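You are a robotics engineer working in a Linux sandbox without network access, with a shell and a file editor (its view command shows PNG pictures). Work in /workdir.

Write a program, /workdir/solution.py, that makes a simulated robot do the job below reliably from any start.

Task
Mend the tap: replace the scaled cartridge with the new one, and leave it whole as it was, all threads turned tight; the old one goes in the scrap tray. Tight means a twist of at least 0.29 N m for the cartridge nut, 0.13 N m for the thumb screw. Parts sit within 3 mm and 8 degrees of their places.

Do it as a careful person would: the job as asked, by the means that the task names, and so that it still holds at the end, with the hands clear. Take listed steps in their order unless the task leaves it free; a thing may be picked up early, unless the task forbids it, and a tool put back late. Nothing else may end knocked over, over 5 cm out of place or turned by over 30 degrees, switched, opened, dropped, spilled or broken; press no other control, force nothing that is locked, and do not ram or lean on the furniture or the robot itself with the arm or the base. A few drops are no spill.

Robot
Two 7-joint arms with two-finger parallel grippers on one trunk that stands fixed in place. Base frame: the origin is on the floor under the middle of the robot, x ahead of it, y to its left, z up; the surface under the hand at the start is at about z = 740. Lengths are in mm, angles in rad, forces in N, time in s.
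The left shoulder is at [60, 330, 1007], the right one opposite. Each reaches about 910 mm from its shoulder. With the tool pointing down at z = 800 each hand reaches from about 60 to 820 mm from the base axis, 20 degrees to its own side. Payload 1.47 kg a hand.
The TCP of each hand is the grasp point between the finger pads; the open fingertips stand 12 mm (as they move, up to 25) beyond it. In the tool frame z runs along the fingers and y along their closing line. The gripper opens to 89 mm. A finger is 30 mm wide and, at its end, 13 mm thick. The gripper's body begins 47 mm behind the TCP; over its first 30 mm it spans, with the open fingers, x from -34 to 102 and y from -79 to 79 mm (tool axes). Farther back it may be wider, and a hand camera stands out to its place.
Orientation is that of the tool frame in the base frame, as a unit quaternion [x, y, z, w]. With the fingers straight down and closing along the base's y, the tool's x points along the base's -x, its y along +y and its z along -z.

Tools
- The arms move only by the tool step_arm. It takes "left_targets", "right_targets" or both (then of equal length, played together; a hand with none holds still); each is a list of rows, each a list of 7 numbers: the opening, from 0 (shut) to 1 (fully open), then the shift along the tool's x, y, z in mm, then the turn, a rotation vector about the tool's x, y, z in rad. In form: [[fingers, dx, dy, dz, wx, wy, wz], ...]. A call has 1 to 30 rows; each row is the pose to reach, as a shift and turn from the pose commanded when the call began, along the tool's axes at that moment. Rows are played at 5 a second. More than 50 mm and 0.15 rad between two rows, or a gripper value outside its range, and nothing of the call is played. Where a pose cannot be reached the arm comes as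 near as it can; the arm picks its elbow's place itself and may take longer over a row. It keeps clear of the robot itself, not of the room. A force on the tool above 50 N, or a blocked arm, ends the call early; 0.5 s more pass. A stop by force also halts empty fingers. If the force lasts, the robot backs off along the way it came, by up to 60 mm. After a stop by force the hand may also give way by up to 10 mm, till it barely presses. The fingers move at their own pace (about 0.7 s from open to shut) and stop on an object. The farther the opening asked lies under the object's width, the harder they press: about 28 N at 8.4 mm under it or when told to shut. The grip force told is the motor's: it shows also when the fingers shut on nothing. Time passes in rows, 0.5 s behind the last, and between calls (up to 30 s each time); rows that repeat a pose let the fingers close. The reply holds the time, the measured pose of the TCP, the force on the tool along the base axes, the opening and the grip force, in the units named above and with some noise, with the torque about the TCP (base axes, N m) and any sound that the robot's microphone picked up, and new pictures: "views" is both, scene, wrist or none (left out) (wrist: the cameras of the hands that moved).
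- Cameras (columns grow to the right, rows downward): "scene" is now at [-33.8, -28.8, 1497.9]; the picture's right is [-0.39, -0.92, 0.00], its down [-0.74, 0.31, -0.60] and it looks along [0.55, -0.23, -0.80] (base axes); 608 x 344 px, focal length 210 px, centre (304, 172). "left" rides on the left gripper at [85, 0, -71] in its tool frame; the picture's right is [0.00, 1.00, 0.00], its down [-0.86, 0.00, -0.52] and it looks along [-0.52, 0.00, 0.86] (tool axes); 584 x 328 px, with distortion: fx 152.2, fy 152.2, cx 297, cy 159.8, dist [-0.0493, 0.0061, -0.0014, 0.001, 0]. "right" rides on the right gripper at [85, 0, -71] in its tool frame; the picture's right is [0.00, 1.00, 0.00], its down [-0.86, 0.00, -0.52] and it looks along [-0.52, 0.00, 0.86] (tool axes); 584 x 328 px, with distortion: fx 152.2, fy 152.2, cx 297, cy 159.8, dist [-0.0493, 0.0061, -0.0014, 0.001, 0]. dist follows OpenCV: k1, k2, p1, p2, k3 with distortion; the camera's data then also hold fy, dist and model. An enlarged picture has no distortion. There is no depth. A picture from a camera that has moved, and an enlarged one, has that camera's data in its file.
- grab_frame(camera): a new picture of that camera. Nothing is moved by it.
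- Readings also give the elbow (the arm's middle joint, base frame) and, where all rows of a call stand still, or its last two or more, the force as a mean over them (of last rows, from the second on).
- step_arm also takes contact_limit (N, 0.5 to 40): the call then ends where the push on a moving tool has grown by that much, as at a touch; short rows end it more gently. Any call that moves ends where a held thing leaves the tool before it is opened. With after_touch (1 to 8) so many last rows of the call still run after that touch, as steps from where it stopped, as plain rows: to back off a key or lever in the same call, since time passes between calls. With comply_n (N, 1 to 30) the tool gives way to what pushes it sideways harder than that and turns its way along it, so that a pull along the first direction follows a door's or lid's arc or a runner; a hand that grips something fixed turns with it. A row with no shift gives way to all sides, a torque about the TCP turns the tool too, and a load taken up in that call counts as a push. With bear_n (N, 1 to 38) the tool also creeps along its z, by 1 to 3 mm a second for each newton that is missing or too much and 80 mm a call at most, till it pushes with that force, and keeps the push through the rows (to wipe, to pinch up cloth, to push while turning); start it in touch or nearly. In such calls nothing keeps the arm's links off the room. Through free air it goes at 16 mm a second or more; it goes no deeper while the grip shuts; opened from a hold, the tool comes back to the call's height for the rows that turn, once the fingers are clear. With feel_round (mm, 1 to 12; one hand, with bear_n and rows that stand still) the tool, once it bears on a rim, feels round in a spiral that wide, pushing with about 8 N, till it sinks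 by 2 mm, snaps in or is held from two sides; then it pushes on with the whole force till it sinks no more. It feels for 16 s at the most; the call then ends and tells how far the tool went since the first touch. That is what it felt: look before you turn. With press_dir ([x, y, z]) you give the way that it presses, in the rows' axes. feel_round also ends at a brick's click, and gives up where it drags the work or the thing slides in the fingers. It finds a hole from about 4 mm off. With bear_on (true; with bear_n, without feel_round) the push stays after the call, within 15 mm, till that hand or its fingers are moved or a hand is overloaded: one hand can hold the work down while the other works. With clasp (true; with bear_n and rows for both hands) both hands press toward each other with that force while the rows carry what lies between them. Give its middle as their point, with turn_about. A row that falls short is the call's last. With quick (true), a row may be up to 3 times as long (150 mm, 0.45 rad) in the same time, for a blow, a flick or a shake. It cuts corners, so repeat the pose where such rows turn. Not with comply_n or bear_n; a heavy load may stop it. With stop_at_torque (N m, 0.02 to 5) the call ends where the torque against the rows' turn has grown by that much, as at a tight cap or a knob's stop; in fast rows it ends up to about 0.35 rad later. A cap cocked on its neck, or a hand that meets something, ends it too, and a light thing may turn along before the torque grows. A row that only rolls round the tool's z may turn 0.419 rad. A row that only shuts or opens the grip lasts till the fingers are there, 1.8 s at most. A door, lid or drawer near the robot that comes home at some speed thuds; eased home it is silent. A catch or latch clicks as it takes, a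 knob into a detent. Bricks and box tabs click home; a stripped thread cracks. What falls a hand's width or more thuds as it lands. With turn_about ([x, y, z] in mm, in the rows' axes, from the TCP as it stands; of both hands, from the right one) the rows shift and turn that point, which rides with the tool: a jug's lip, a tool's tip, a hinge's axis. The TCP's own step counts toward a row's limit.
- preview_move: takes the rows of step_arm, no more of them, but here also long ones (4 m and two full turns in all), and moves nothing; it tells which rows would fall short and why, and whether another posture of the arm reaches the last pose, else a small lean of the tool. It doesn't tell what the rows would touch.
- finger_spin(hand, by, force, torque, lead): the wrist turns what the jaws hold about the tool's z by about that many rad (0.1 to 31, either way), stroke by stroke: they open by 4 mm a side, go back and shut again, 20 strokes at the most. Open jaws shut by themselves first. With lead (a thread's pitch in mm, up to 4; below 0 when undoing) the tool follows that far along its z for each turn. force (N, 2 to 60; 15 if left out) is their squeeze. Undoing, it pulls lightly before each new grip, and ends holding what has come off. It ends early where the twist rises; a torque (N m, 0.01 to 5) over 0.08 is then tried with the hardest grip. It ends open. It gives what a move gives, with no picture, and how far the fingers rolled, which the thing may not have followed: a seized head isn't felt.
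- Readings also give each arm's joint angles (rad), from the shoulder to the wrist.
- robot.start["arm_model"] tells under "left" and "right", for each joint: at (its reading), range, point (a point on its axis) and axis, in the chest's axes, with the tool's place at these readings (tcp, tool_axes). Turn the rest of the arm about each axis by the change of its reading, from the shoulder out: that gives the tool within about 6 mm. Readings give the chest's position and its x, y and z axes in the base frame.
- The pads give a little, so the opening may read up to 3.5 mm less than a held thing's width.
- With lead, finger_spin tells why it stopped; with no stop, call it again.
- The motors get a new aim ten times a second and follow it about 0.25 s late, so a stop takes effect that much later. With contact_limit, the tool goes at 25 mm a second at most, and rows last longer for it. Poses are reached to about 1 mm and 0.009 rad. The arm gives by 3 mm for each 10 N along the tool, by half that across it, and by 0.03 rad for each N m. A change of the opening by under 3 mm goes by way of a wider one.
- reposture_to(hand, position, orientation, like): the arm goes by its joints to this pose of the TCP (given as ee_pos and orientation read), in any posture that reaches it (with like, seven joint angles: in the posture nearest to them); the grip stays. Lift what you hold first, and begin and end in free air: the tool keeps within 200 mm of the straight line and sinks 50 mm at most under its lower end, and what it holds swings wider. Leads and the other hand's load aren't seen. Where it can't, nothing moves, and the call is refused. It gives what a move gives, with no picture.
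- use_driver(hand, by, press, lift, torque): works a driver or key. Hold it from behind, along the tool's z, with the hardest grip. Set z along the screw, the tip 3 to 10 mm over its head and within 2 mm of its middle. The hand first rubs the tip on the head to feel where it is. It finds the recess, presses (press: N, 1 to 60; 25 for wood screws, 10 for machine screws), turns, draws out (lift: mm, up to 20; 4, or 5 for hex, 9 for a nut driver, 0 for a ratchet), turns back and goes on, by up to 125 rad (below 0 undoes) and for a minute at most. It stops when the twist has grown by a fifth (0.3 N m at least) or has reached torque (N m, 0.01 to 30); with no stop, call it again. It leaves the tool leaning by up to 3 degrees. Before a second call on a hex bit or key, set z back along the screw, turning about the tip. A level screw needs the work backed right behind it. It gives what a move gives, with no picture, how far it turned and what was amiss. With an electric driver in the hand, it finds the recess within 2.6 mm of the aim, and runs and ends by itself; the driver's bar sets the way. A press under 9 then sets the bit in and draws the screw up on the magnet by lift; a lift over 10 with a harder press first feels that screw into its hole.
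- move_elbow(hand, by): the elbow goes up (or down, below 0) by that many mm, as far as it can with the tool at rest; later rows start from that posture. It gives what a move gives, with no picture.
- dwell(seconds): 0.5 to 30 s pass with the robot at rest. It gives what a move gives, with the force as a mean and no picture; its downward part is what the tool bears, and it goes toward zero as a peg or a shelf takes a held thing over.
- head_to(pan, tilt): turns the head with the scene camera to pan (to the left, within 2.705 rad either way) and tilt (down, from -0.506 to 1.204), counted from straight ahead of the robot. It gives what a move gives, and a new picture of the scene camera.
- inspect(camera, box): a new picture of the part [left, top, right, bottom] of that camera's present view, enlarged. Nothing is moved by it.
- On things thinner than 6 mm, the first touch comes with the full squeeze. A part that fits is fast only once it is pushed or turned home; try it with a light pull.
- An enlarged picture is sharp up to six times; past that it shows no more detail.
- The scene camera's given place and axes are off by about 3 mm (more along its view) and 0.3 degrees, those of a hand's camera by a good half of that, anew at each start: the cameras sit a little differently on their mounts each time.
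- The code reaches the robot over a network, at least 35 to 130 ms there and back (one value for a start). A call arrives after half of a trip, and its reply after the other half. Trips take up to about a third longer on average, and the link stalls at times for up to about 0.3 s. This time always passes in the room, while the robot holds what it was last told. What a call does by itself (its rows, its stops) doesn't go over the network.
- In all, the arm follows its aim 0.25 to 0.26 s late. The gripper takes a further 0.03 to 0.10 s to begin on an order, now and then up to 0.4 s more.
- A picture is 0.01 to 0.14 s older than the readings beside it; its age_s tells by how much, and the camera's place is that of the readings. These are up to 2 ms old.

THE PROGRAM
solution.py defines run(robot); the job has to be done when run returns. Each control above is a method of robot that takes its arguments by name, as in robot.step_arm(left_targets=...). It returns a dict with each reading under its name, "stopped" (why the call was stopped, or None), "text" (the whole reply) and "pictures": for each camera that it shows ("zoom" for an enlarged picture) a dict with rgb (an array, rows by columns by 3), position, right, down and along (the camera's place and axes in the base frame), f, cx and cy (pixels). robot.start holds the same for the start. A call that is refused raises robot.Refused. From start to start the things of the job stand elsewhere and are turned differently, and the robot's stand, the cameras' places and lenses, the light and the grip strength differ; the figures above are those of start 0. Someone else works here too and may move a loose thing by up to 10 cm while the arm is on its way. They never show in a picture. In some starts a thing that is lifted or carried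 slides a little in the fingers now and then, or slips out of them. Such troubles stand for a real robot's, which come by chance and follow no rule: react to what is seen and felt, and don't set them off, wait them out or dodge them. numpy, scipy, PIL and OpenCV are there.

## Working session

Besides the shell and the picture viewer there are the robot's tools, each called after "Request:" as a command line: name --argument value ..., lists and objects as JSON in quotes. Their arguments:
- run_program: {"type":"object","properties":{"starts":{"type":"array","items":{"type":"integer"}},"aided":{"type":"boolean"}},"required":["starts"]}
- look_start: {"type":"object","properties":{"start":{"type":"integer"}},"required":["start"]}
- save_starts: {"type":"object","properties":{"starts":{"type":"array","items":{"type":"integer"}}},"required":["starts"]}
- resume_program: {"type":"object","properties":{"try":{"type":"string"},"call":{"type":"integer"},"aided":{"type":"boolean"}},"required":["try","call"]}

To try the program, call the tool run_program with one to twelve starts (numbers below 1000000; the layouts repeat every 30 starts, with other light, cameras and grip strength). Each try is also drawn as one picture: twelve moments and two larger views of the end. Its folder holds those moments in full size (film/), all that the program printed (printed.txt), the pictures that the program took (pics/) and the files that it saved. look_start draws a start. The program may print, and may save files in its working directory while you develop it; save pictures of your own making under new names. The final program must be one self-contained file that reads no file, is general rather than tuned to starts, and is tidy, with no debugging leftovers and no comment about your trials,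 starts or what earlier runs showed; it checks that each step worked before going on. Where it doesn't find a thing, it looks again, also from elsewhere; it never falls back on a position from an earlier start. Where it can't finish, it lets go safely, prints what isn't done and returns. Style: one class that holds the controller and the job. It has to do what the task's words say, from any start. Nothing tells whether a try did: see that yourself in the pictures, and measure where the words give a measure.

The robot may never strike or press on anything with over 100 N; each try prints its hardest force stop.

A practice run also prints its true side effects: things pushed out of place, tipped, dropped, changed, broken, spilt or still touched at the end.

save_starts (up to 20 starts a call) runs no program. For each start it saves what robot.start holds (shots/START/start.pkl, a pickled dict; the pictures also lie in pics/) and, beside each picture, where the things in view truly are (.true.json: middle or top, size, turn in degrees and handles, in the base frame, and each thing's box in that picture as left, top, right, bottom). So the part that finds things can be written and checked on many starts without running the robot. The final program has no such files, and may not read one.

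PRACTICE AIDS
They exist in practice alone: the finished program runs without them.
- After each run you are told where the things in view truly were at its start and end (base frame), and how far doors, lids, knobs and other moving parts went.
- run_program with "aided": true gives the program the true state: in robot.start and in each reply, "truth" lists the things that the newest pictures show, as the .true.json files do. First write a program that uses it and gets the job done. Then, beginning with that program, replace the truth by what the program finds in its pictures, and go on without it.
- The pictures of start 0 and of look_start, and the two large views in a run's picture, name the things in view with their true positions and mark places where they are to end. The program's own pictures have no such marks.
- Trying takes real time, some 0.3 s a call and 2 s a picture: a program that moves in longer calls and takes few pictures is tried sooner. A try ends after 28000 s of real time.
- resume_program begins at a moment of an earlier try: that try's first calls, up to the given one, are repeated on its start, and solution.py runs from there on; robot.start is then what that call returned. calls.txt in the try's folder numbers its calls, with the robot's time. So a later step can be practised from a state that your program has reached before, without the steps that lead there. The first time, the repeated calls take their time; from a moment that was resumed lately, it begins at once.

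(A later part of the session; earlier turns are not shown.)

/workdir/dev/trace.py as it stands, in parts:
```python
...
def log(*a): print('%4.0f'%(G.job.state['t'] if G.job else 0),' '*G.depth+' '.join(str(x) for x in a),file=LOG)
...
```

```bash
cd /workdir && cat > dev/lg.sh <<'EOF'
#!/bin/bash
# lg.sh run from to [grep -v pattern]
awk -v a=$2 -v b=$3 '$1>=a && $1<=b' /workdir/runs/$1/log.txt | sed -e 's/the force on the tool changed by as much as was asked.*/TOUCH/' -e "s/{'contact_limit': \([0-9.]*\)}/cl\1/" -e 's/stopped in row \([0-9]*\) ([a-z]* hand):/r\1/' -e 's/ tilt / t/' -e 's/ age 0//' -e 's/  */ /g' -e 's/\[ /[/g' -e "s/left hand out of reach, approached as far as the arm can/OOR/" | grep -v "${4:-^$}" | cut -c1-${W:-190}
EOF
chmod +x dev/lg.sh; dev/lg.sh 019_start0 340 700 '> examine\|< examine\|> locate\|> in_hand' | sed -n 1,200p
```

```text
 341 . 7 r [563.8 -362.9 818. ] t0.00 y-0.61 j-2.69 F [-0.5, 0.2, -0.2] Mz -0.01 w 34.7 27.7 
 341 spot old [v41] 1 [([563.4 -362.6 766.3] ln0.01 x-3.10 z2.63) 0.43] ERR[-0.4 0.5 0.3] t0/0 dyaw 1 0.4s
 341 spot old [v41] 9 [([560.8 -360.7 764.4] ln0.09 x-3.09 z-0.62) 0.48] ERR[-0.3 0.5 -1.6] t5/0 dyaw 1 1.1s
 341 < in_hand 0.43 ([0.6 -0. 51.7] ln3.13 x-0.66 z-0.04)ERR[-0.4 0.5 0.3] t0/0 dyaw 1
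 344 . 2 r [565.2 -363.9 807.4] t0.01 y-0.61 j-2.71 F [0.5, -0.2, -1.1] Mz 0.01 w 34.7 27.7 cl4 
 345 . 7 r [563.9 -364.8 796.6] t0.01 y-0.61 j-2.72 F [-0.3, -0.8, 0.2] Mz -0.04 w 34.7 27.7 cl2.5 r5 TOUCH
 345 > let_go r
 346 . 1 r [563.9 -364.8 797.2] t0.01 y-0.61 j-2.71 F [0.6, -0.4, -0.6] Mz 0.02 w 34.7 27.6 
 347 . 1 r [564.1 -364.8 797.3] t0.01 y-0.61 j-2.71 F [-0.7, 0.2, 0.5] Mz -0.02 w 48.8 0.1 
 349 . 5 r [564.2 -364.7 844.2] t0.01 y-0.61 j-2.68 F [-0.6, -0.5, 0.6] Mz 0.0 w 48.8 0.1 
 350 . 3 r [563.1 -364.3 852.2] t0.00 y-0.61 j-2.67 F [-0.9, -0.5, -0.2] Mz -0.05 w 88.6 0.1 
 350 spot old [v42] 1 [([563.5 -364.8 743.8] ln0.00 x-3.08 z1.89) 0.42] ERR[-0. -0.8 -0.2] t0/0 dyaw 2 0.6s
 350 < locate ([563.5 -364.8 743.8] ln0.00 x-3.08 z1.89) ERR[-0. -0.8 -0.2] t0/0 dyaw 2
 350 > put_on r new
 355 . 17 r [329.4 -439.6 1100.3] t0.00 y-0.95 j-2.36 F [0.0, -0.1, -0.4] Mz -0.01 w 88.6 0.0 
 360 . 21 l [518.5 54.9 860. ] t0.00 y0.84 j-2.15 F [0.3, -0.5, -0.3] Mz -0.01 w 88.4 0.0 
 360 spot new [v43] 1 [([518.4 55.8 753.7] ln0.00 x-2.28 z-1.84) 0.53] ERR[0.4 -0.4 -0.3] t0/0 dyaw 0 0.7s
 360 spot stem [v43] 20 [([518.4 55.8 753.7] ln0.00 x-2.28 z-1.84) 0.63] 0.6s
 360 key [([518.4 55.8 753.7] ln0.00 x-2.28 z-1.84) 0.91] ERR[0.4 -0.4 -0.3] t0/0 dyaw 0
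 360 < locate ([518.4 55.8 753.7] ln0.00 x-2.28 z-1.84) ERR[0.4 -0.4 -0.3] t0/0 dyaw 0
 360 > pick_up l new ([518.4 55.8 753.7] ln0.00 x-2.28 z-1.84)
 364 . 12 l [518.7 55.1 851.5] t0.00 y3.66 j0.42 F [0.6, -1.1, 0.3] Mz 0.02 w 50.3 0.0 
 367 . 11 l [517.7 56.5 800.9] t0.00 y3.66 j0.38 F [0.3, -0.5, 0.0] Mz 0.0 w 50.3 0.0 cl5 
 369 . 1 l [518.4 57. 801.4] t0.00 y3.66 j0.38 F [-0.6, -0.6, 2.6] Mz 0.0 w 34.4 27.9 
 369 > lift l
 370 . 3 l [518.3 56.4 815.4] t0.00 y3.66 j0.39 F [0.0, -0.3, -1.2] Mz -0.04 w 34.4 27.8 cl35 
 370 > insert l new
 374 . 15 l [546.9 -99.6 898.2] t0.00 y2.79 j-0.04 F [0.4, -0.5, -0.7] Mz -0.03 w 34.4 27.9 
 374 spot new [v44] 1 [([546.4 -99.5 850.9] ln0.00 x3.12 z0.52) 0.53] ERR[-1. 0.6 -0. ] t0/0 dyaw -1 0.4s
 374 spot new [v44] 9 [([545.3 -99.2 848.2] ln0.02 x3.12 z2.57) 0.55] ERR[-2.6 1.1 -2.9] t0/0 dyaw -1 1.2s
 374 < in_hand 0.53 ([-0.4 -0.2 47.3] ln3.14 x2.82 z0.59)ERR[-1. 0.6 -0. ] t0/0 dyaw -1
 374 > lower_into l ([547.4 -100. 862.5] ln3.14 x-0.32 z-0.91) 26.00 5
 377 . 2 l [547.4 -100.4 891.7] t0.01 y2.82 j-0.02 F [0.2, 0.2, -0.5] Mz 0.01 w 34.4 27.5 cl5 
 380 . 11 l [547. -100.1 865.7] t0.01 y2.82 j-0.03 F [-0.4, 0.0, 0.0] Mz -0.03 w 34.4 28.2 cl5 r11 TOUCH
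 380 < lower_into 3.23 
 380 > let_go l
 380 . 1 l [547. -100.1 865.7] t0.01 y2.82 j-0.03 F [-0.2, -0.6, 1.4] Mz 0.01 w 34.4 28.1 
 381 . 1 l [546.5 -101.1 865.7] t0.01 y2.82 j-0.03 F [0.8, 0.4, -0.4] Mz 0.03 w 48.5 0.1 
 383 . 5 l [547. -101.2 917.2] t0.01 y2.82 j0.01 F [0.2, 0.1, -0.9] Mz -0.01 w 48.5 0.1 
 383 > sits l new
 386 . 12 l [546.4 -99.7 922.7] t0.00 y0.00 j-2.67 F [0.1, -0.3, -0.6] Mz 0.03 w 88.6 0.1 
 386 spot new [v45] 1 [([547. -99.8 815. ] ln0.00 x3.13 z0.40) 0.54] ERR[-0.4 0.2 -0. ] t0/0 dyaw 0 0.5s
 386 < sits True 
 386 > put_on l nut
 390 . 12 l [440.4 -236.4 805. ] t0.00 y0.00 j-2.41 F [0.1, 0.2, 0.8] Mz 0.02 w 88.6 0.0 
 390 spot nut [v46] 1 [([441.6 -236.4 739.8] ln0.01 x1.79 z-0.41) 0.77] ERR[0.6 -0.4 -0.2] t0/0 dyaw 161 0.6s
 390 < locate ([441.6 -236.4 739.8] ln0.01 x1.79 z-0.41) ERR[0.6 -0.4 -0.2] t0/0 dyaw 161
 390 > pick_up l nut ([441.6 -236.4 739.8] ln0.01 x1.79 z-0.41)
 392 . 3 l [441.9 -236.2 793.2] t0.00 y-0.00 j-2.42 F [0.1, -0.6, 0.2] Mz 0.04 w 61.6 0.0 
 394 . 5 l [442.6 -236.1 769.6] t0.01 y0.00 j-2.43 F [0.1, 0.0, -0.1] Mz 0.0 w 61.6 0.1 cl5 
 395 . 1 l [442.5 -236. 769.5] t0.01 y0.00 j-2.43 F [-1.0, 0.8, -0.5] Mz 0.03 w 45.8 27.8 
 395 > lift l
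 396 . 3 l [442.1 -235.6 784.5] t0.01 y0.00 j-2.43 F [-0.6, 0.0, -0.8] Mz 0.0 w 45.8 27.5 cl35 
 396 > insert l nut
 403 . 28 l [547.5 -100.3 897.8] t0.01 y4.82 j1.96 F [-0.7, 0.1, -0.6] Mz 0.01 w 45.0 27.5 
 403 spot nut [v47] 1 [([547.6 -99.6 867.8] ln0.00 x0.33 z-0.96) 0.77] ERR[0.6 -0.7 -0.2] t0/0 dyaw 165 0.4s
 403 spot nut [v47] 9 [([547.6 -99.8 867.6] ln0.00 x0.33 z0.99) 0.76] ERR[0.6 -0.8 -0.4] t0/0 dyaw 165 1.1s
 403 < in_hand 0.77 ([0.5 0.1 30. ] ln3.14 x1.35 z0.08)ERR[0.6 -0.7 -0.2] t0/0 dyaw 165
 403 > lower_into l ([547. -100.4 862.2] ln3.14 x1.68 z1.59) 16.00 5
 406 . 4 l [546.8 -100.6 880.8] t0.01 y4.81 j1.95 F [0.2, 0.3, -0.4] Mz 0.01 w 45.0 27.8 cl5 
 408 . 8 l [547.2 -101. 866.3] t0.00 y4.81 j1.94 F [0.7, 0.7, 0.2] Mz -0.03 w 45.0 27.3 cl5 r7 TOUCH
 408 < lower_into 4.07 
 408 > let_go l
 410 . 1 l [547.2 -101. 866.3] t0.00 y4.81 j1.94 F [0.6, -0.3, -4.8] Mz -0.06 w 45.0 26.6 
 411 . 1 l [546.7 -101. 866.8] t0.00 y4.81 j1.94 F [-0.5, 0.0, -0.5] Mz -0.02 w 59.7 0.0 
 412 . 2 l [547.4 -101. 890.7] t0.00 y4.82 j1.96 F [-0.1, 0.3, -0.8] Mz -0.01 w 59.7 0.1 
 412 > screw_home l nut
 414 . 3 l [546.6 -99.9 890.1] t0.00 y4.82 j1.95 F [-0.2, -0.2, 0.5] Mz -0.01 w 57.7 0.0 
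 416 . 6 l [545.9 -99.9 863.4] t0.00 y4.82 j1.94 F [0.3, 0.4, 0.4] Mz -0.02 w 57.7 0.2 cl5 
 417 . 4 l [547.5 -99.6 863.9] t0.00 y5.69 j2.79 F [-0.4, 0.2, -1.1] Mz 0.01 w 57.7 0.0 
 419 . 1 l [546.9 -99.3 863.8] t0.00 y5.68 j2.78 F [0.8, -0.3, 0.2] Mz -0.04 w 44.8 28.1 
 423 . 14 l [546.3 -100.1 862.4] t0.00 y0.09 j-2.43 F [-4.9, 1.5, 4.8] Mz 0.04 w 44.8 28.2 {'bear_n': 4, 'stop_at_torque': 0.2505} 
 424 . 1 l [546.3 -100.1 862.4] t0.00 y0.09 j-2.43 F [-2.8, 0.9, 4.8] Mz 0.03 w 44.8 27.5 
 425 . 1 l [546.3 -100.1 862.3] t0.00 y0.09 j-2.43 F [-0.9, 0.4, 0.5] Mz -0.02 w 55.0 0.1 
 429 . 14 l [547.3 -99. 861.6] t0.00 y5.33 j2.49 F [-0.7, 0.1, 0.2] Mz 0.02 w 55.0 0.0 
 430 . 1 l [546.9 -99.4 861.7] t0.00 y5.33 j2.49 F [-1.2, -1.8, 2.2] Mz 0.03 w 45.6 27.7 
 434 . 13 l [546.9 -99.7 860.5] t0.00 y0.04 j-2.40 F [-1.1, -1.2, 5.5] Mz 0.04 w 45.6 27.7 {'bear_n': 4, 'stop_at_torque': 0.2505} 
 435 . 1 l [546.9 -99.7 860.5] t0.00 y0.04 j-2.40 F [-0.3, -2.1, 1.1] Mz 0.06 w 45.6 27.8 
 436 . 1 l [547.2 -98.6 860.4] t0.00 y0.03 j-2.40 F [-0.3, 0.0, -0.4] Mz 0.02 w 54.8 0.0 
 439 . 14 l [547.5 -99.1 861. ] t0.00 y5.24 j2.45 F [-0.4, -0.7, -0.9] Mz 0.01 w 54.8 0.1 
 441 . 1 l [547. -99.4 861.2] t0.00 y5.24 j2.45 F [-2.3, -1.0, 0.1] Mz -0.05 w 45.4 28.0 
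 445 . 13 l [547.1 -99.9 859.8] t0.00 y-0.01 j-2.38 F [-1.2, -1.8, 3.7] Mz 0.05 w 45.4 26.9 {'bear_n': 4, 'stop_at_torque': 0.2505} 
 445 . 1 l [547. -99.9 859.8] t0.00 y-0.01 j-2.38 F [-1.7, -1.3, 3.7] Mz 0.03 w 45.4 27.3 
 446 . 1 l [547.2 -98.6 858.6] t0.00 y-0.01 j-2.38 F [-0.2, 0.5, -0.1] Mz 0.02 w 54.7 0.1 
 450 . 14 l [546.7 -99.8 858.6] t0.00 y5.18 j2.44 F [1.0, 0.0, 0.0] Mz 0.01 w 54.7 0.2 
 451 . 1 l [546.9 -99.3 858.8] t0.00 y5.17 j2.43 F [-3.0, -2.0, 0.8] Mz 0.0 w 45.0 27.4 
 454 . 13 l [547.1 -99.9 856.7] t0.00 y1.89 j-0.58 F [1.7, -1.1, -0.5] Mz 0.03 w 45.1 27.0 {'bear_n': 4, 'stop_at_torque': 0.2505} r10 the torque grew by the amount asked; the commanded pose
 455 . 1 l [547.1 -100. 856.7] t0.00 y1.90 j-0.58 F [1.0, -1.5, 0.4] Mz 0.12 w 45.1 26.2 
 455 > pull_tight l nut 0
 456 . 1 l [547.2 -99.9 857.8] t0.00 y1.90 j-0.57 F [-0.1, 0.0, -0.4] Mz 0.0 w 55.4 0.1 
 458 . 10 l [547.9 -100.4 860.7] t0.00 y5.28 j2.56 F [-0.6, 0.1, -0.1] Mz -0.02 w 55.4 0.1 
 460 . 1 l [547.6 -100.4 860.8] t0.00 y5.28 j2.56 F [-1.3, 1.0, 0.5] Mz -0.06 w 45.6 27.7 
 460 > twist_now l 5
 465 < twist_now 0.02 
 466 . 1 l [547.6 -100.4 860.6] t0.00 y5.23 j2.52 F [2.1, -0.2, 0.3] Mz 0.15 w 45.6 27.9 
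 467 . 1 l [547.5 -100.4 860.6] t0.00 y5.18 j2.47 F [-0.1, -0.4, 0.5] Mz 0.17 w 45.6 27.2 
 468 . 1 l [547.5 -100.4 860.6] t0.00 y5.14 j2.43 F [1.0, -1.3, 0.3] Mz 0.2 w 45.6 27.4 
 468 . 1 l [547.5 -100.5 860.5] t0.00 y5.08 j2.38 F [0.6, -1.3, -0.2] Mz 0.39 w 45.6 27.7 
 469 . 1 l [547.4 -100.5 860.5] t0.00 y5.04 j2.34 F [-0.4, -1.1, 0.0] Mz 0.4 w 45.6 28.3 
 470 . 1 l [547.3 -100.4 860.3] t0.00 y4.99 j2.30 F [0.7, -0.2, -0.7] Mz 0.41 w 45.6 27.6 
 471 . 1 l [547.2 -100.2 860.4] t0.00 y4.93 j2.25 F [2.6, -2.1, 0.4] Mz 0.26 w 45.6 27.1 
 472 . 1 l [547.1 -99.4 860.5] t0.00 y4.88 j2.20 F [-0.1, 1.0, 0.4] Mz 0.19 w 45.2 27.4 
 472 . 1 l [547.2 -99.4 860.6] t0.00 y4.83 j2.15 F [-0.5, 0.1, 0.6] Mz 0.14 w 44.9 26.9 
 473 . 1 l [547.1 -99. 860.6] t0.00 y4.79 j2.11 F [-0.1, -0.1, 0.1] Mz 0.55 w 44.9 26.7 
 474 . 1 l [547.2 -99.2 860.6] t0.00 y4.74 j2.06 F [0.4, 0.9, 1.0] Mz 0.49 w 44.9 26.1 
 475 . 1 l [547.2 -99.4 860.5] t0.00 y4.70 j2.03 F [2.0, 0.4, 0.6] Mz 0.77 w 44.9 26.2 
 475 > twist_now l 4
 479 < twist_now 0.30 
 479 < pull_tight True 
 480 . 1 l [547. -99.8 860.6] t0.00 y4.67 j2.01 F [-0.4, 0.1, 0.4] Mz 0.02 w 59.1 0.1 
 481 . 2 l [547.4 -100.4 885.3] t0.00 y4.68 j2.02 F [0.7, -0.6, -0.1] Mz 0.0 w 59.1 0.0 
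 481 > sits l nut
 482 . 3 l [546.9 -99.5 896.5] t0.00 y4.67 j2.02 F [-0.8, 0.5, 1.1] Mz 0.02 w 88.6 0.0 
 482 spot nut [v48] 1 [([547.5 -99.8 831.5] ln0.01 x-3.14 z-1.81) 0.59] ERR[0.4 0.2 -0.5] t0/0 dyaw 0 0.4s
 482 < sits True 
 482 > put_on l dome
 486 . 12 l [398.8 -52.2 819.4] t0.00 y4.67 j2.10 F [0.4, -0.3, 0.6] Mz 0.05 w 88.6 0.0 
 486 spot dome [v49] 1 [([397.6 -54.7 740.1] ln0.00 x2.13 z-1.49) 0.53] ERR[0.6 0.2 0.1] t0/0 dyaw 1 0.6s
 486 < locate ([397.6 -54.7 740.1] ln0.00 x2.13 z-1.49) ERR[0.6 0.2 0.1] t0/0 dyaw 1
 486 > pick_up l dome ([397.6 -54.7 740.1] ln0.00 x2.13 z-1.49)
 488 . 4 l [398.1 -53.7 807.8] t0.00 y4.94 j2.33 F [-0.2, -0.1, -0.4] Mz 0.04 w 66.0 0.1 
 491 . 8 l [397.6 -54.5 771.3] t0.00 y4.94 j2.28 F [-0.2, 0.5, -0.4] Mz 0.0 w 66.0 0.0 cl5 
 492 . 1 l [397.4 -54.5 771.4] t0.00 y4.94 j2.28 F [0.2, -0.3, 0.3] Mz -0.04 w 50.1 27.7 
 492 > lift l
 493 . 4 l [397.9 -54.5 790.3] t0.00 y4.94 j2.30 F [-0.1, 0.3, -0.7] Mz 0.0 w 50.1 28.1 cl35 
 493 > insert l dome
 500 . 30 l [546.5 -100.3 896. ] t0.01 y0.22 j-2.31 F [0.2, -0.5, -0.8] Mz -0.03 w 49.6 26.7 
 501 . 1 l [546.5 -100.2 895.8] t0.01 y0.22 j-2.31 F [-0.9, 0.8, -0.2] Mz 0.01 w 49.6 27.2 
 501 spot dome [v50] 1 [([547. -100. 864.4] ln0.00 x-2.58 z0.74) 0.72] ERR[0.1 -0. 0.4] t0/0 dyaw -1 0.4s
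 501 spot dome [v50] 9 [([547.2 -100. 864.2] ln0.00 x-2.58 z0.88) 0.72] ERR[0.2 0. 0.2] t0/0 dyaw -1 1.0s
 501 < in_hand 0.72 ([-0.8 0. 31.4] ln3.14 x-0.34 z0.42)ERR[0.1 -0. 0.4] t0/0 dyaw -1
 501 > lower_into l ([546.5 -100. 859.6] ln3.14 x-2.92 z2.94) 26.00 5
 504 . 2 l [546.2 -100.2 888.8] t0.00 y0.22 j-2.31 F [0.2, 0.3, -1.1] Mz -0.03 w 49.6 26.9 cl5 
 507 . 11 l [546.9 -99.7 859.3] t0.01 y0.22 j-2.31 F [1.3, -1.3, -0.3] Mz 0.0 w 49.6 26.9 cl5 r11 TOUCH
 507 < lower_into -0.31 
 509 . 7 l [546.9 -99.6 859.1] t0.00 y0.22 j-2.31 F [-7.5, 8.2, 22.2] Mz -0.06 w 49.6 27.3 {'bear_n': 24} 
 509 > let_go l
 509 . 1 l [547. -99.7 859.1] t0.00 y0.22 j-2.31 F [-7.2, 5.8, 16.1] Mz -0.03 w 49.6 27.5 
 511 . 1 l [546.9 -99.6 859. ] t0.00 y0.22 j-2.31 F [-0.1, 0.5, -0.3] Mz -0.02 w 64.0 0.0 
 512 . 4 l [546.4 -99.6 883.8] t0.01 y0.22 j-2.31 F [-0.2, -0.3, 0.1] Mz 0.0 w 64.0 0.0 
 512 > sits l dome
 514 . 3 l [546.1 -100. 906.4] t0.00 y0.22 j-2.29 F [1.0, -0.7, -0.1] Mz -0.01 w 88.7 0.2 
 514 spot dome [v51] 1 [([546.9 -99.5 828.1] ln0.01 x-3.14 z0.27) 0.49] ERR[0.1 0.5 0.1] t0/0 dyaw -33 0.4s
 514 < sits True 
 514 > put_on l lever
 517 . 12 l [397.5 -143.5 802.2] t0.00 y0.70 j-1.64 F [0.4, -0.9, -0.6] Mz 0.04 w 88.7 0.0 
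 517 spot lever [v52] 3 [([398.4 -144.6 741.7] ln0.08 x-2.44 z-2.61) 0.60] ERR[0.9 0.2 0.5] t4/6 dyaw 0 0.6s
 517 < locate ([398.4 -144.6 741.7] ln0.08 x-2.44 z-2.61) ERR[0.9 0.2 0.5] t4/6 dyaw 0
 517 > pick_up l lever ([398.4 -144.6 741.7] ln0.08 x-2.44 z-2.61)
 519 . 3 l [394.4 -145.5 790.8] t0.08 y0.70 j-1.56 F [0.2, -0.8, -0.7] Mz -0.02 w 54.9 0.1 
 520 . 4 l [396.4 -145.4 771. ] t0.08 y0.70 j-1.56 F [0.6, -0.2, -0.6] Mz -0.01 w 54.9 0.1 cl5 
 522 . 1 l [396.3 -145.4 771. ] t0.08 y0.70 j-1.56 F [0.6, 0.6, -0.4] Mz 0.02 w 38.9 28.3 
 522 > lift l
 523 . 3 l [396. -145.2 786. ] t0.08 y0.70 j-1.55 F [-0.4, 1.4, -1.5] Mz 0.0 w 38.9 28.0 cl35 
 523 > insert l lever
 527 . 16 l [546.2 -100. 921. ] t0.00 y0.00 j-2.50 F [-0.3, 0.2, -1.9] Mz -0.04 w 38.9 27.8 
 527 spot lever [v53] 1 [([545.8 -99.9 891.6] ln0.00 x-3.14 z-1.93) 0.62] ERR[0.8 0. 1.1] t0/2 dyaw 0 0.4s
 527 spot lever [v53] 9 [([546. -99.9 891.5] ln0.01 x-3.14 z-2.14) 0.62] ERR[1. 0. 0.9] t0/2 dyaw 0 1.0s
 527 < in_hand 0.62 ([0.4 0. 29.4] ln3.14 x0.00 z-0.55)ERR[0.8 0. 1.1] t0/2 dyaw 0
 527 > lower_into l ([547.5 -99.7 894.6] ln3.14 x-3.14 z-2.59) 16.00 5
 529 . 2 l [547. -100.4 913.1] t0.00 y0.00 j-2.50 F [-0.2, 0.6, -0.8] Mz 0.01 w 38.9 28.4 cl5 
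 532 . 8 l [547.9 -99.6 894.4] t0.00 y0.00 j-2.50 F [-0.5, 0.2, -0.6] Mz -0.01 w 38.9 27.6 cl5 r8 TOUCH
 532 < lower_into -0.22 
 532 > let_go l
 532 . 1 l [547.9 -99.5 894.4] t0.00 y0.00 j-2.50 F [-1.0, -0.9, 0.0] Mz 0.04 w 38.9 27.5 
 534 . 1 l [548.4 -98.9 894.7] t0.00 y0.00 j-2.51 F [-0.5, -1.1, 0.3] Mz 0.03 w 53.2 0.0 
 534 . 1 l [546.9 -99.8 913.8] t0.00 y0.00 j-2.50 F [-0.2, 0.6, -0.7] Mz 0.04 w 53.2 0.1 
 534 > sits l lever
 536 . 3 l [546.8 -100.9 924.7] t0.00 y0.00 j-2.49 F [0.5, 0.0, 0.0] Mz 0.02 w 89.0 0.1 
 536 spot lever [v54] 1 [([547.3 -99.6 865.5] ln0.03 x-3.14 z3.04) 0.51] ERR[0.1 0.2 1. ] t1/4 dyaw 0 0.4s
 536 < sits True 
 536 > put_on l screw
 540 . 13 l [478. 71.6 823.6] t0.00 y0.00 j-2.68 F [-0.1, 0.5, 0.6] Mz -0.02 w 89.0 0.0 
 540 spot screw [v55] 1 [([476.2 72.4 756.1] ln0.00 x0.00 z1.07) 0.83] ERR[1.2 0.5 -0.4] t0/0 dyaw 73 0.3s
 540 < locate ([476.2 72.4 756.1] ln0.00 x0.00 z1.07) ERR[1.2 0.5 -0.4] t0/0 dyaw 73
 540 > pick_up l screw ([476.2 72.4 756.1] ln0.00 x0.00 z1.07)
 541 . 3 l [477.3 72.9 813.9] t0.00 y0.00 j-2.68 F [-0.5, 0.4, 0.4] Mz 0.02 w 37.4 0.1 
 543 . 4 l [476.9 72.2 796.2] t0.00 y0.00 j-2.69 F [0.4, 0.4, 0.2] Mz -0.04 w 37.4 0.0 cl5 
 544 . 1 l [477. 72.2 796.3] t0.00 y0.00 j-2.69 F [0.2, 0.7, 0.0] Mz 0.01 w 21.9 28.3 
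 544 > lift l
 545 . 4 l [477. 72.1 817.4] t0.00 y0.00 j-2.68 F [0.2, -0.4, -0.5] Mz 0.01 w 21.9 27.9 cl35 
 545 > insert l screw
 551 . 26 l [546.9 -100.6 932.7] t0.00 y4.81 j2.21 F [-0.1, -0.6, 0.2] Mz 0.01 w 21.9 28.0 
 551 spot screw [v56] 1 [([546.9 -99.5 892.3] ln0.01 x-1.47 z2.43) 0.75] ERR[-0.2 -0.5 -0.2] t0/1 dyaw 72 0.4s
 551 spot screw [v56] 9 [([547. -100.1 891.7] ln0.01 x-1.47 z2.44) 0.77] ERR[-0.1 -1. -0.8] t0/1 dyaw 72 0.8s
 551 < in_hand 0.75 ([1.1 -0. 40.4] ln3.14 x-3.14 z-0.26)ERR[-0.2 -0.5 -0.2] t0/1 dyaw 72
 551 > lower_into l ([547.3 -101. 909.6] ln3.14 x1.68 z1.94) 13.00 5
 554 . 2 l [547.1 -101.3 924.7] t0.00 y4.82 j2.22 F [-0.6, 0.7, 0.1] Mz -0.06 w 21.9 27.9 cl5 
 555 . 7 l [547.3 -101.4 912.5] t0.00 y4.82 j2.22 F [1.2, -0.5, 0.2] Mz 0.0 w 21.9 27.4 cl5 r7 TOUCH
 555 < lower_into 2.91 
 555 > let_go l
 556 . 1 l [547.3 -101.4 912.5] t0.00 y4.82 j2.22 F [0.0, -0.2, 0.2] Mz -0.02 w 21.9 28.4 
 557 . 1 l [546.5 -100.8 912.5] t0.00 y4.82 j2.22 F [0.3, -0.2, -0.1] Mz -0.04 w 36.3 0.0 
 558 . 1 l [548.1 -100.6 930.3] t0.00 y4.82 j2.22 F [-0.1, 0.0, 0.7] Mz -0.02 w 36.3 0.0 
 558 > screw_home l screw
 559 . 3 l [546.9 -100. 929. ] t0.00 y4.82 j2.22 F [-0.1, -0.2, 0.6] Mz -0.01 w 34.0 0.0 
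 561 . 4 l [546.9 -100.6 912.1] t0.00 y4.82 j2.22 F [0.8, -0.2, 0.9] Mz 0.05 w 34.0 0.0 cl5 
 562 . 3 l [546.7 -100.1 911.8] t0.00 y5.40 j2.77 F [-0.1, -0.7, -0.2] Mz 0.03 w 34.0 0.1 
 563 . 1 l [547.1 -99.8 912.5] t0.00 y5.40 j2.77 F [1.6, -0.8, -0.7] Mz 0.04 w 22.1 27.9 
 567 . 14 l [547.3 -99.9 912. ] t0.00 y-0.17 j-2.44 F [-1.1, 3.4, 3.1] Mz 0.03 w 22.1 28.1 {'bear_n': 4, 'stop_at_torque': 0.1785} 
```

```bash
cd /workdir && dev/lg.sh 019_start0 567 700 '> examine\|< examine\|> locate\|> in_hand' | cut -c1-150; echo; dev/lg.sh 019_start24 700 1000 '> examine\|< examine\|> locate\|> in_hand' | grep -n "bear\|pull_tight\|twist\|screw\|!" | cut -c1-170
```

```text
 567 . 14 l [547.3 -99.9 912. ] t0.00 y-0.17 j-2.44 F [-1.1, 3.4, 3.1] Mz 0.03 w 22.1 28.1 {'bear_n': 4, 'stop_at_torque': 0.1785} 
 567 . 1 l [547.3 -99.9 912. ] t0.00 y-0.17 j-2.44 F [-1.9, 3.8, 3.4] Mz -0.01 w 22.1 27.6 
 569 . 1 l [547.3 -99.9 912.1] t0.00 y-0.17 j-2.44 F [-0.7, 0.2, 0.4] Mz -0.03 w 32.5 0.0 
 572 . 14 l [547. -100.7 909.8] t0.00 y5.07 j2.48 F [0.3, 0.2, 0.0] Mz 0.02 w 32.5 0.0 
 573 . 1 l [547.4 -100.5 909.8] t0.00 y5.07 j2.48 F [2.1, 0.0, 0.5] Mz 0.02 w 21.5 27.7 
 577 . 13 l [548.1 -99.8 908.9] t0.01 y-0.22 j-2.47 F [0.8, 1.2, 2.5] Mz 0.02 w 21.5 28.1 {'bear_n': 4, 'stop_at_torque': 0.1785} 
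 578 . 1 l [548.1 -99.8 908.9] t0.01 y-0.22 j-2.47 F [1.4, 2.0, 2.5] Mz -0.04 w 21.5 28.1 
 579 . 1 l [546.7 -100.5 906.9] t0.00 y-0.22 j-2.47 F [-0.1, -1.1, -0.9] Mz 0.02 w 31.6 0.1 
 582 . 14 l [547.4 -99.7 909. ] t0.01 y5.05 j2.48 F [-0.4, 0.1, -0.5] Mz 0.02 w 31.6 0.1 
 583 . 1 l [547.6 -100.7 909.2] t0.00 y5.05 j2.49 F [0.7, -0.4, 0.1] Mz 0.02 w 22.0 27.9 
 587 . 13 l [548.1 -99.8 908.3] t0.01 y-0.24 j-2.47 F [0.7, 1.3, 2.8] Mz -0.01 w 22.0 27.0 {'bear_n': 4, 'stop_at_torque': 0.1785} 
 588 . 1 l [548.1 -99.8 908.3] t0.00 y-0.24 j-2.47 F [-1.6, 4.0, 2.5] Mz 0.01 w 22.0 27.6 
 589 . 1 l [548.1 -99.8 908.4] t0.00 y-0.25 j-2.48 F [-0.6, -0.2, -0.2] Mz -0.01 w 31.8 0.0 
 593 . 14 l [547. -100.3 909.1] t0.00 y5.04 j2.50 F [0.8, -0.1, -0.8] Mz 0.02 w 31.8 0.0 
 594 . 1 l [547.3 -100.3 909.3] t0.00 y5.04 j2.50 F [0.5, 0.2, 0.8] Mz -0.02 w 21.7 28.2 
 597 . 13 l [547.8 -99.9 908.6] t0.00 y-0.26 j-2.48 F [-0.6, 3.6, 4.2] Mz -0.01 w 21.7 28.0 {'bear_n': 4, 'stop_at_torque': 0.1785} 
 598 . 1 l [547.9 -99.9 908.6] t0.00 y-0.26 j-2.47 F [2.4, 0.9, 1.7] Mz -0.03 w 21.7 28.2 
 599 . 1 l [547. -100.3 907.2] t0.00 y-0.26 j-2.47 F [0.4, -0.5, -0.3] Mz 0.02 w 31.6 0.0 
 602 . 14 l [547.1 -99.3 908.3] t0.00 y5.02 j2.49 F [0.1, 0.7, 0.1] Mz 0.0 w 31.6 0.0 
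 604 . 1 l [547. -99.6 908.6] t0.00 y5.01 j2.49 F [0.3, -0.3, -0.6] Mz 0.01 w 22.0 28.0 
 607 . 13 l [546.9 -100. 908. ] t0.00 y0.93 j-1.34 F [-0.1, 0.3, 0.5] Mz -0.06 w 21.6 28.0 {'bear_n': 4, 'stop_at_torque': 0.1785} r12 the torque grew
 608 . 1 l [546.9 -100. 908. ] t0.00 y0.93 j-1.34 F [-1.0, 1.8, 1.0] Mz 0.0 w 21.6 27.8 
 608 > pull_tight l screw 0
 608 . 1 l [547. -100. 908.] t0.00 y0.93 j-1.34 F [-0.1, -0.1, -0.6] Mz 0.02 w 32.2 0.0 
 612 . 12 l [547.3 -99.4 909.4] t0.00 y5.08 j2.55 F [0.3, 0.3, -0.2] Mz 0.04 w 32.2 0.1 
 612 . 1 l [547.1 -99.7 909.3] t0.00 y5.08 j2.55 F [0.5, -0.9, 0.6] Mz -0.01 w 21.9 27.6 
 612 > twist_now l 5
 618 < twist_now 0.04 
 619 . 1 l [547.1 -99.7 909.3] t0.00 y5.03 j2.51 F [-1.1, -0.7, -0.2] Mz 0.06 w 21.9 27.7 
 620 . 1 l [547.1 -99.8 909.3] t0.00 y4.97 j2.46 F [-1.6, -1.4, 0.3] Mz 0.21 w 21.9 28.3 
 620 . 1 l [547.1 -99.8 909.3] t0.00 y4.92 j2.42 F [-3.9, 0.3, 0.3] Mz 0.25 w 21.9 28.0 
 621 . 1 l [547.2 -99.8 909.3] t0.00 y4.88 j2.37 F [-4.4, 1.5, 1.7] Mz 0.18 w 21.9 27.8 
 622 . 1 l [547.2 -100. 909.1] t0.00 y4.83 j2.32 F [-1.1, 0.1, 0.4] Mz 0.25 w 21.9 28.2 
 623 . 1 l [547.1 -100. 909.1] t0.00 y4.78 j2.28 F [-0.4, -2.5, -0.6] Mz 0.27 w 21.9 27.6 
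 624 . 1 l [547. -99.6 909.1] t0.00 y4.72 j2.23 F [-0.1, -2.4, -0.5] Mz 0.2 w 21.9 28.3 
 624 . 1 l [547.1 -99.7 909.1] t0.00 y4.68 j2.19 F [-3.1, 0.4, 0.8] Mz 0.2 w 21.5 28.0 
 625 . 1 l [547.2 -99.7 909.1] t0.00 y4.63 j2.14 F [-1.7, 0.0, 0.6] Mz 0.25 w 21.5 27.3 
 626 . 1 l [547.2 -99.7 909. ] t0.00 y4.58 j2.09 F [-0.6, -1.3, 0.2] Mz 0.32 w 21.5 28.0 
 626 > twist_now l 4
 630 < twist_now 0.08 
 630 < pull_tight False 
 631 . 1 l [547.1 -99.7 909.1] t0.00 y4.57 j2.08 F [-0.8, -0.3, 0.0] Mz -0.02 w 31.6 0.1 
 632 . 3 l [547.6 -100. 909.9] t0.00 y5.29 j2.76 F [-1.0, -0.1, 0.4] Mz 0.01 w 31.6 0.1 
 634 . 1 l [547.5 -100.2 909.5] t0.00 y5.29 j2.76 F [-1.6, 0.0, -0.3] Mz -0.13 w 21.9 27.3 
 634 . 14 l [547.2 -99.8 909.5] t0.00 y5.25 j2.72 F [-0.3, 1.0, 0.2] Mz -0.18 w 21.7 27.7 {'bear_n': 4, 'stop_at_torque': 0.1785} r2 the torque grew b
 635 . 1 l [547.2 -99.8 909.5] t0.00 y5.25 j2.73 F [0.7, 0.7, 0.3] Mz -0.07 w 21.7 28.6 
 635 > pull_tight l screw 0
 636 . 1 l [547.2 -99.8 909.5] t0.00 y5.26 j2.73 F [-0.5, -0.6, -0.5] Mz 0.0 w 31.4 0.0 
 637 . 2 l [548.4 -99.8 909.2] t0.00 y5.33 j2.80 F [0.6, -0.1, -0.6] Mz 0.01 w 31.4 0.0 
 638 . 1 l [548. -101. 909.5] t0.00 y5.33 j2.80 F [-0.1, 0.0, 0.4] Mz 0.08 w 21.8 27.4 
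 638 > twist_now l 5
 644 < twist_now -0.03 
 645 . 1 l [547.9 -100.9 909.4] t0.00 y5.29 j2.76 F [-0.9, -1.9, 0.5] Mz 0.26 w 21.8 28.1 
 646 . 1 l [547.9 -100.9 909.4] t0.00 y5.24 j2.72 F [-1.0, -0.9, 0.0] Mz 0.3 w 21.8 27.8 
 646 . 1 l [547.9 -101. 909.4] t0.00 y5.20 j2.67 F [-1.2, -0.5, 0.0] Mz 0.44 w 21.8 27.9 
 646 > twist_now l 4
 651 < twist_now 0.08 
 651 < pull_tight True 
 652 . 1 l [547.8 -101.1 909.5] t0.00 y5.18 j2.66 F [-0.7, 0.3, -0.1] Mz 0.01 w 35.7 0.0 
 653 . 2 l [547.1 -99.5 934.8] t0.01 y5.18 j2.67 F [1.6, -0.6, 0.5] Mz -0.02 w 35.7 0.1 
 653 > sits l screw
 654 . 4 l [547.6 -100.1 936.5] t0.00 y5.03 j2.52 F [0.4, 0.3, 0.4] Mz 0.01 w 88.3 0.0 
 654 spot screw [v57] 1 [([547.5 -99.7 868.8] ln0.00 x-3.14 z0.37) 0.76] ERR[0.5 0.3 0.3] t0/0 dyaw 13 0.5s
 654 < sits True 
 662 . 30 l [328.5 440.1 1099.6] t0.00 y0.95 j-2.10 F [-0.5, 0.0, -0.5] Mz 0.01 w 88.3 0.1 

1: 700 < twist_now 0.09 
2: 700 < pull_tight False 
6: 704 . 14 l [497.6 49.5 909.7] t0.01 y5.30 j2.74 F [1.9, -2.2, 0.0] Mz -0.15 w 21.8 28.3 {'bear_n': 4, 'stop_at_torque': 0.1785} r2 the torque grew by the amount asked;
8: 704 > pull_tight l screw 0
12: 708 > twist_now l 5
13: 713 < twist_now -0.01 
17: 716 > twist_now l 4
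18: 720 < twist_now 0.03 
19: 720 < pull_tight False 
23: 725 . 14 l [497.5 49.8 909.4] t0.00 y5.35 j2.78 F [0.5, 1.0, 0.3] Mz -0.09 w 21.6 27.7 {'bear_n': 4, 'stop_at_torque': 0.1785} r2 the torque grew by the amount asked;
25: 726 > pull_tight l screw 0
29: 729 > twist_now l 5
30: 734 < twist_now 0.02 
37: 739 > twist_now l 4
38: 743 < twist_now 0.02 
39: 743 < pull_tight False 
43: 747 . 14 l [498.6 48.4 910.1] t0.00 y5.34 j2.78 F [1.0, -2.7, 0.2] Mz -0.19 w 21.7 27.8 {'bear_n': 4, 'stop_at_torque': 0.1785} r2 the torque grew by the amount asked
45: 748 > pull_tight l screw 0
49: 751 > twist_now l 5
50: 756 < twist_now 0.00 
54: 759 > twist_now l 4
55: 763 < twist_now -0.02 
56: 763 < pull_tight False 
60: 766 . 14 l [497.5 49.7 909.4] t0.00 y5.32 j2.76 F [0.7, -1.1, 0.1] Mz -0.17 w 21.6 27.5 {'bear_n': 4, 'stop_at_torque': 0.1785} r2 the torque grew by the amount asked
62: 767 > pull_tight l screw 0
66: 770 > twist_now l 5
67: 776 < twist_now -0.02 
72: 779 > twist_now l 4
73: 783 < twist_now 0.01 
74: 783 < pull_tight False 
78: 787 . 14 l [497.2 50. 909.2] t0.00 y5.35 j2.78 F [1.1, -0.9, 0.2] Mz -0.15 w 21.7 27.8 {'bear_n': 4, 'stop_at_torque': 0.1785} r2 the torque grew by the amount asked;
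80: 788 > pull_tight l screw 0
84: 790 > twist_now l 5
85: 796 < twist_now -0.00 
92: 801 > twist_now l 4
93: 805 < twist_now 0.07 
94: 805 < pull_tight False 
98: 810 . 14 l [497. 50.6 909.5] t0.00 y5.31 j2.75 F [-0.4, 0.5, 0.0] Mz -0.09 w 21.9 27.7 {'bear_n': 4, 'stop_at_torque': 0.1785} r2 the torque grew by the amount asked;
100: 811 > pull_tight l screw 0
104: 814 > twist_now l 5
105: 819 < twist_now -0.02 
111: 822 > twist_now l 4
112: 827 < twist_now 0.02 
113: 827 < pull_tight False 
114: 827 ! screw_home RuntimeError('the thumb screw does not come tight')
115: 827 ! put_on RuntimeError('the thumb screw does not come tight')
119: 829 > put_on l screw
121: 830 spot screw [v73] 1 [([496.4 52.2 872.6] ln0.00 x-1.58 z2.20) 0.67] ERR[-0.6 2.2 4.1] t0/0 dyaw 67 0.6s
123: 830 > unscrew l screw 3.49
152: 885 > insert l screw
154: 886 spot screw [v74] 1 [([496.9 49.3 892.4] ln0.01 x2.07 z1.49) 0.83] ERR[-0. -0.6 0.9] t0/0 dyaw 153 0.3s
155: 886 spot screw [v74] 9 [([496.9 49.3 892.5] ln0.01 x2.07 z1.46) 0.83] ERR[-0.1 -0.5 1. ] t0/0 dyaw 153 0.9s
165: 893 > screw_home l screw
170: 902 . 14 l [497.6 50.2 912.4] t0.00 y-0.23 j-2.68 F [-1.0, 1.0, 4.5] Mz 0.0 w 21.3 28.2 {'bear_n': 4, 'stop_at_torque': 0.1785} 
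175: 912 . 14 l [497.7 50. 910.1] t0.01 y-0.23 j-2.68 F [-0.7, 1.2, 2.6] Mz 0.02 w 21.4 27.6 {'bear_n': 4, 'stop_at_torque': 0.1785} 
180: 922 . 14 l [497.6 49.9 909.3] t0.00 y-0.23 j-2.68 F [0.6, 3.1, 3.9] Mz 0.05 w 21.5 28.3 {'bear_n': 4, 'stop_at_torque': 0.1785} 
185: 932 . 14 l [497.6 50. 908.3] t0.00 y-0.24 j-2.68 F [-0.4, 0.8, 3.8] Mz 0.02 w 21.9 27.8 {'bear_n': 4, 'stop_at_torque': 0.1785} 
190: 941 . 14 l [497.3 49.7 908.2] t0.00 y1.74 j-0.76 F [3.3, -2.4, -0.3] Mz -0.18 w 21.8 27.9 {'bear_n': 4, 'stop_at_torque': 0.1785} r11 the torque grew by the amount a
192: 942 > pull_tight l screw 0
196: 947 > twist_now l 5
197: 952 < twist_now 0.06 
205: 958 > twist_now l 4
206: 962 < twist_now 0.12 
207: 962 < pull_tight False 
211: 967 . 14 l [497.1 50.6 909. ] t0.00 y5.35 j2.78 F [0.4, -1.2, -0.3] Mz -0.11 w 22.2 28.5 {'bear_n': 4, 'stop_at_torque': 0.1785} r1 the torque grew by the amount ask
213: 968 > pull_tight l screw 0
217: 970 > twist_now l 5
218: 976 < twist_now 0.06 
222: 978 > twist_now l 4
223: 982 < twist_now 0.12 
224: 982 < pull_tight True 
227: 984 > sits l screw
229: 985 spot screw [v75] 1 [([497.3 50.3 869.6] ln0.01 x-3.14 z1.53) 0.73] ERR[0.3 0.4 1.1] t0/0 dyaw -107 0.4s
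```

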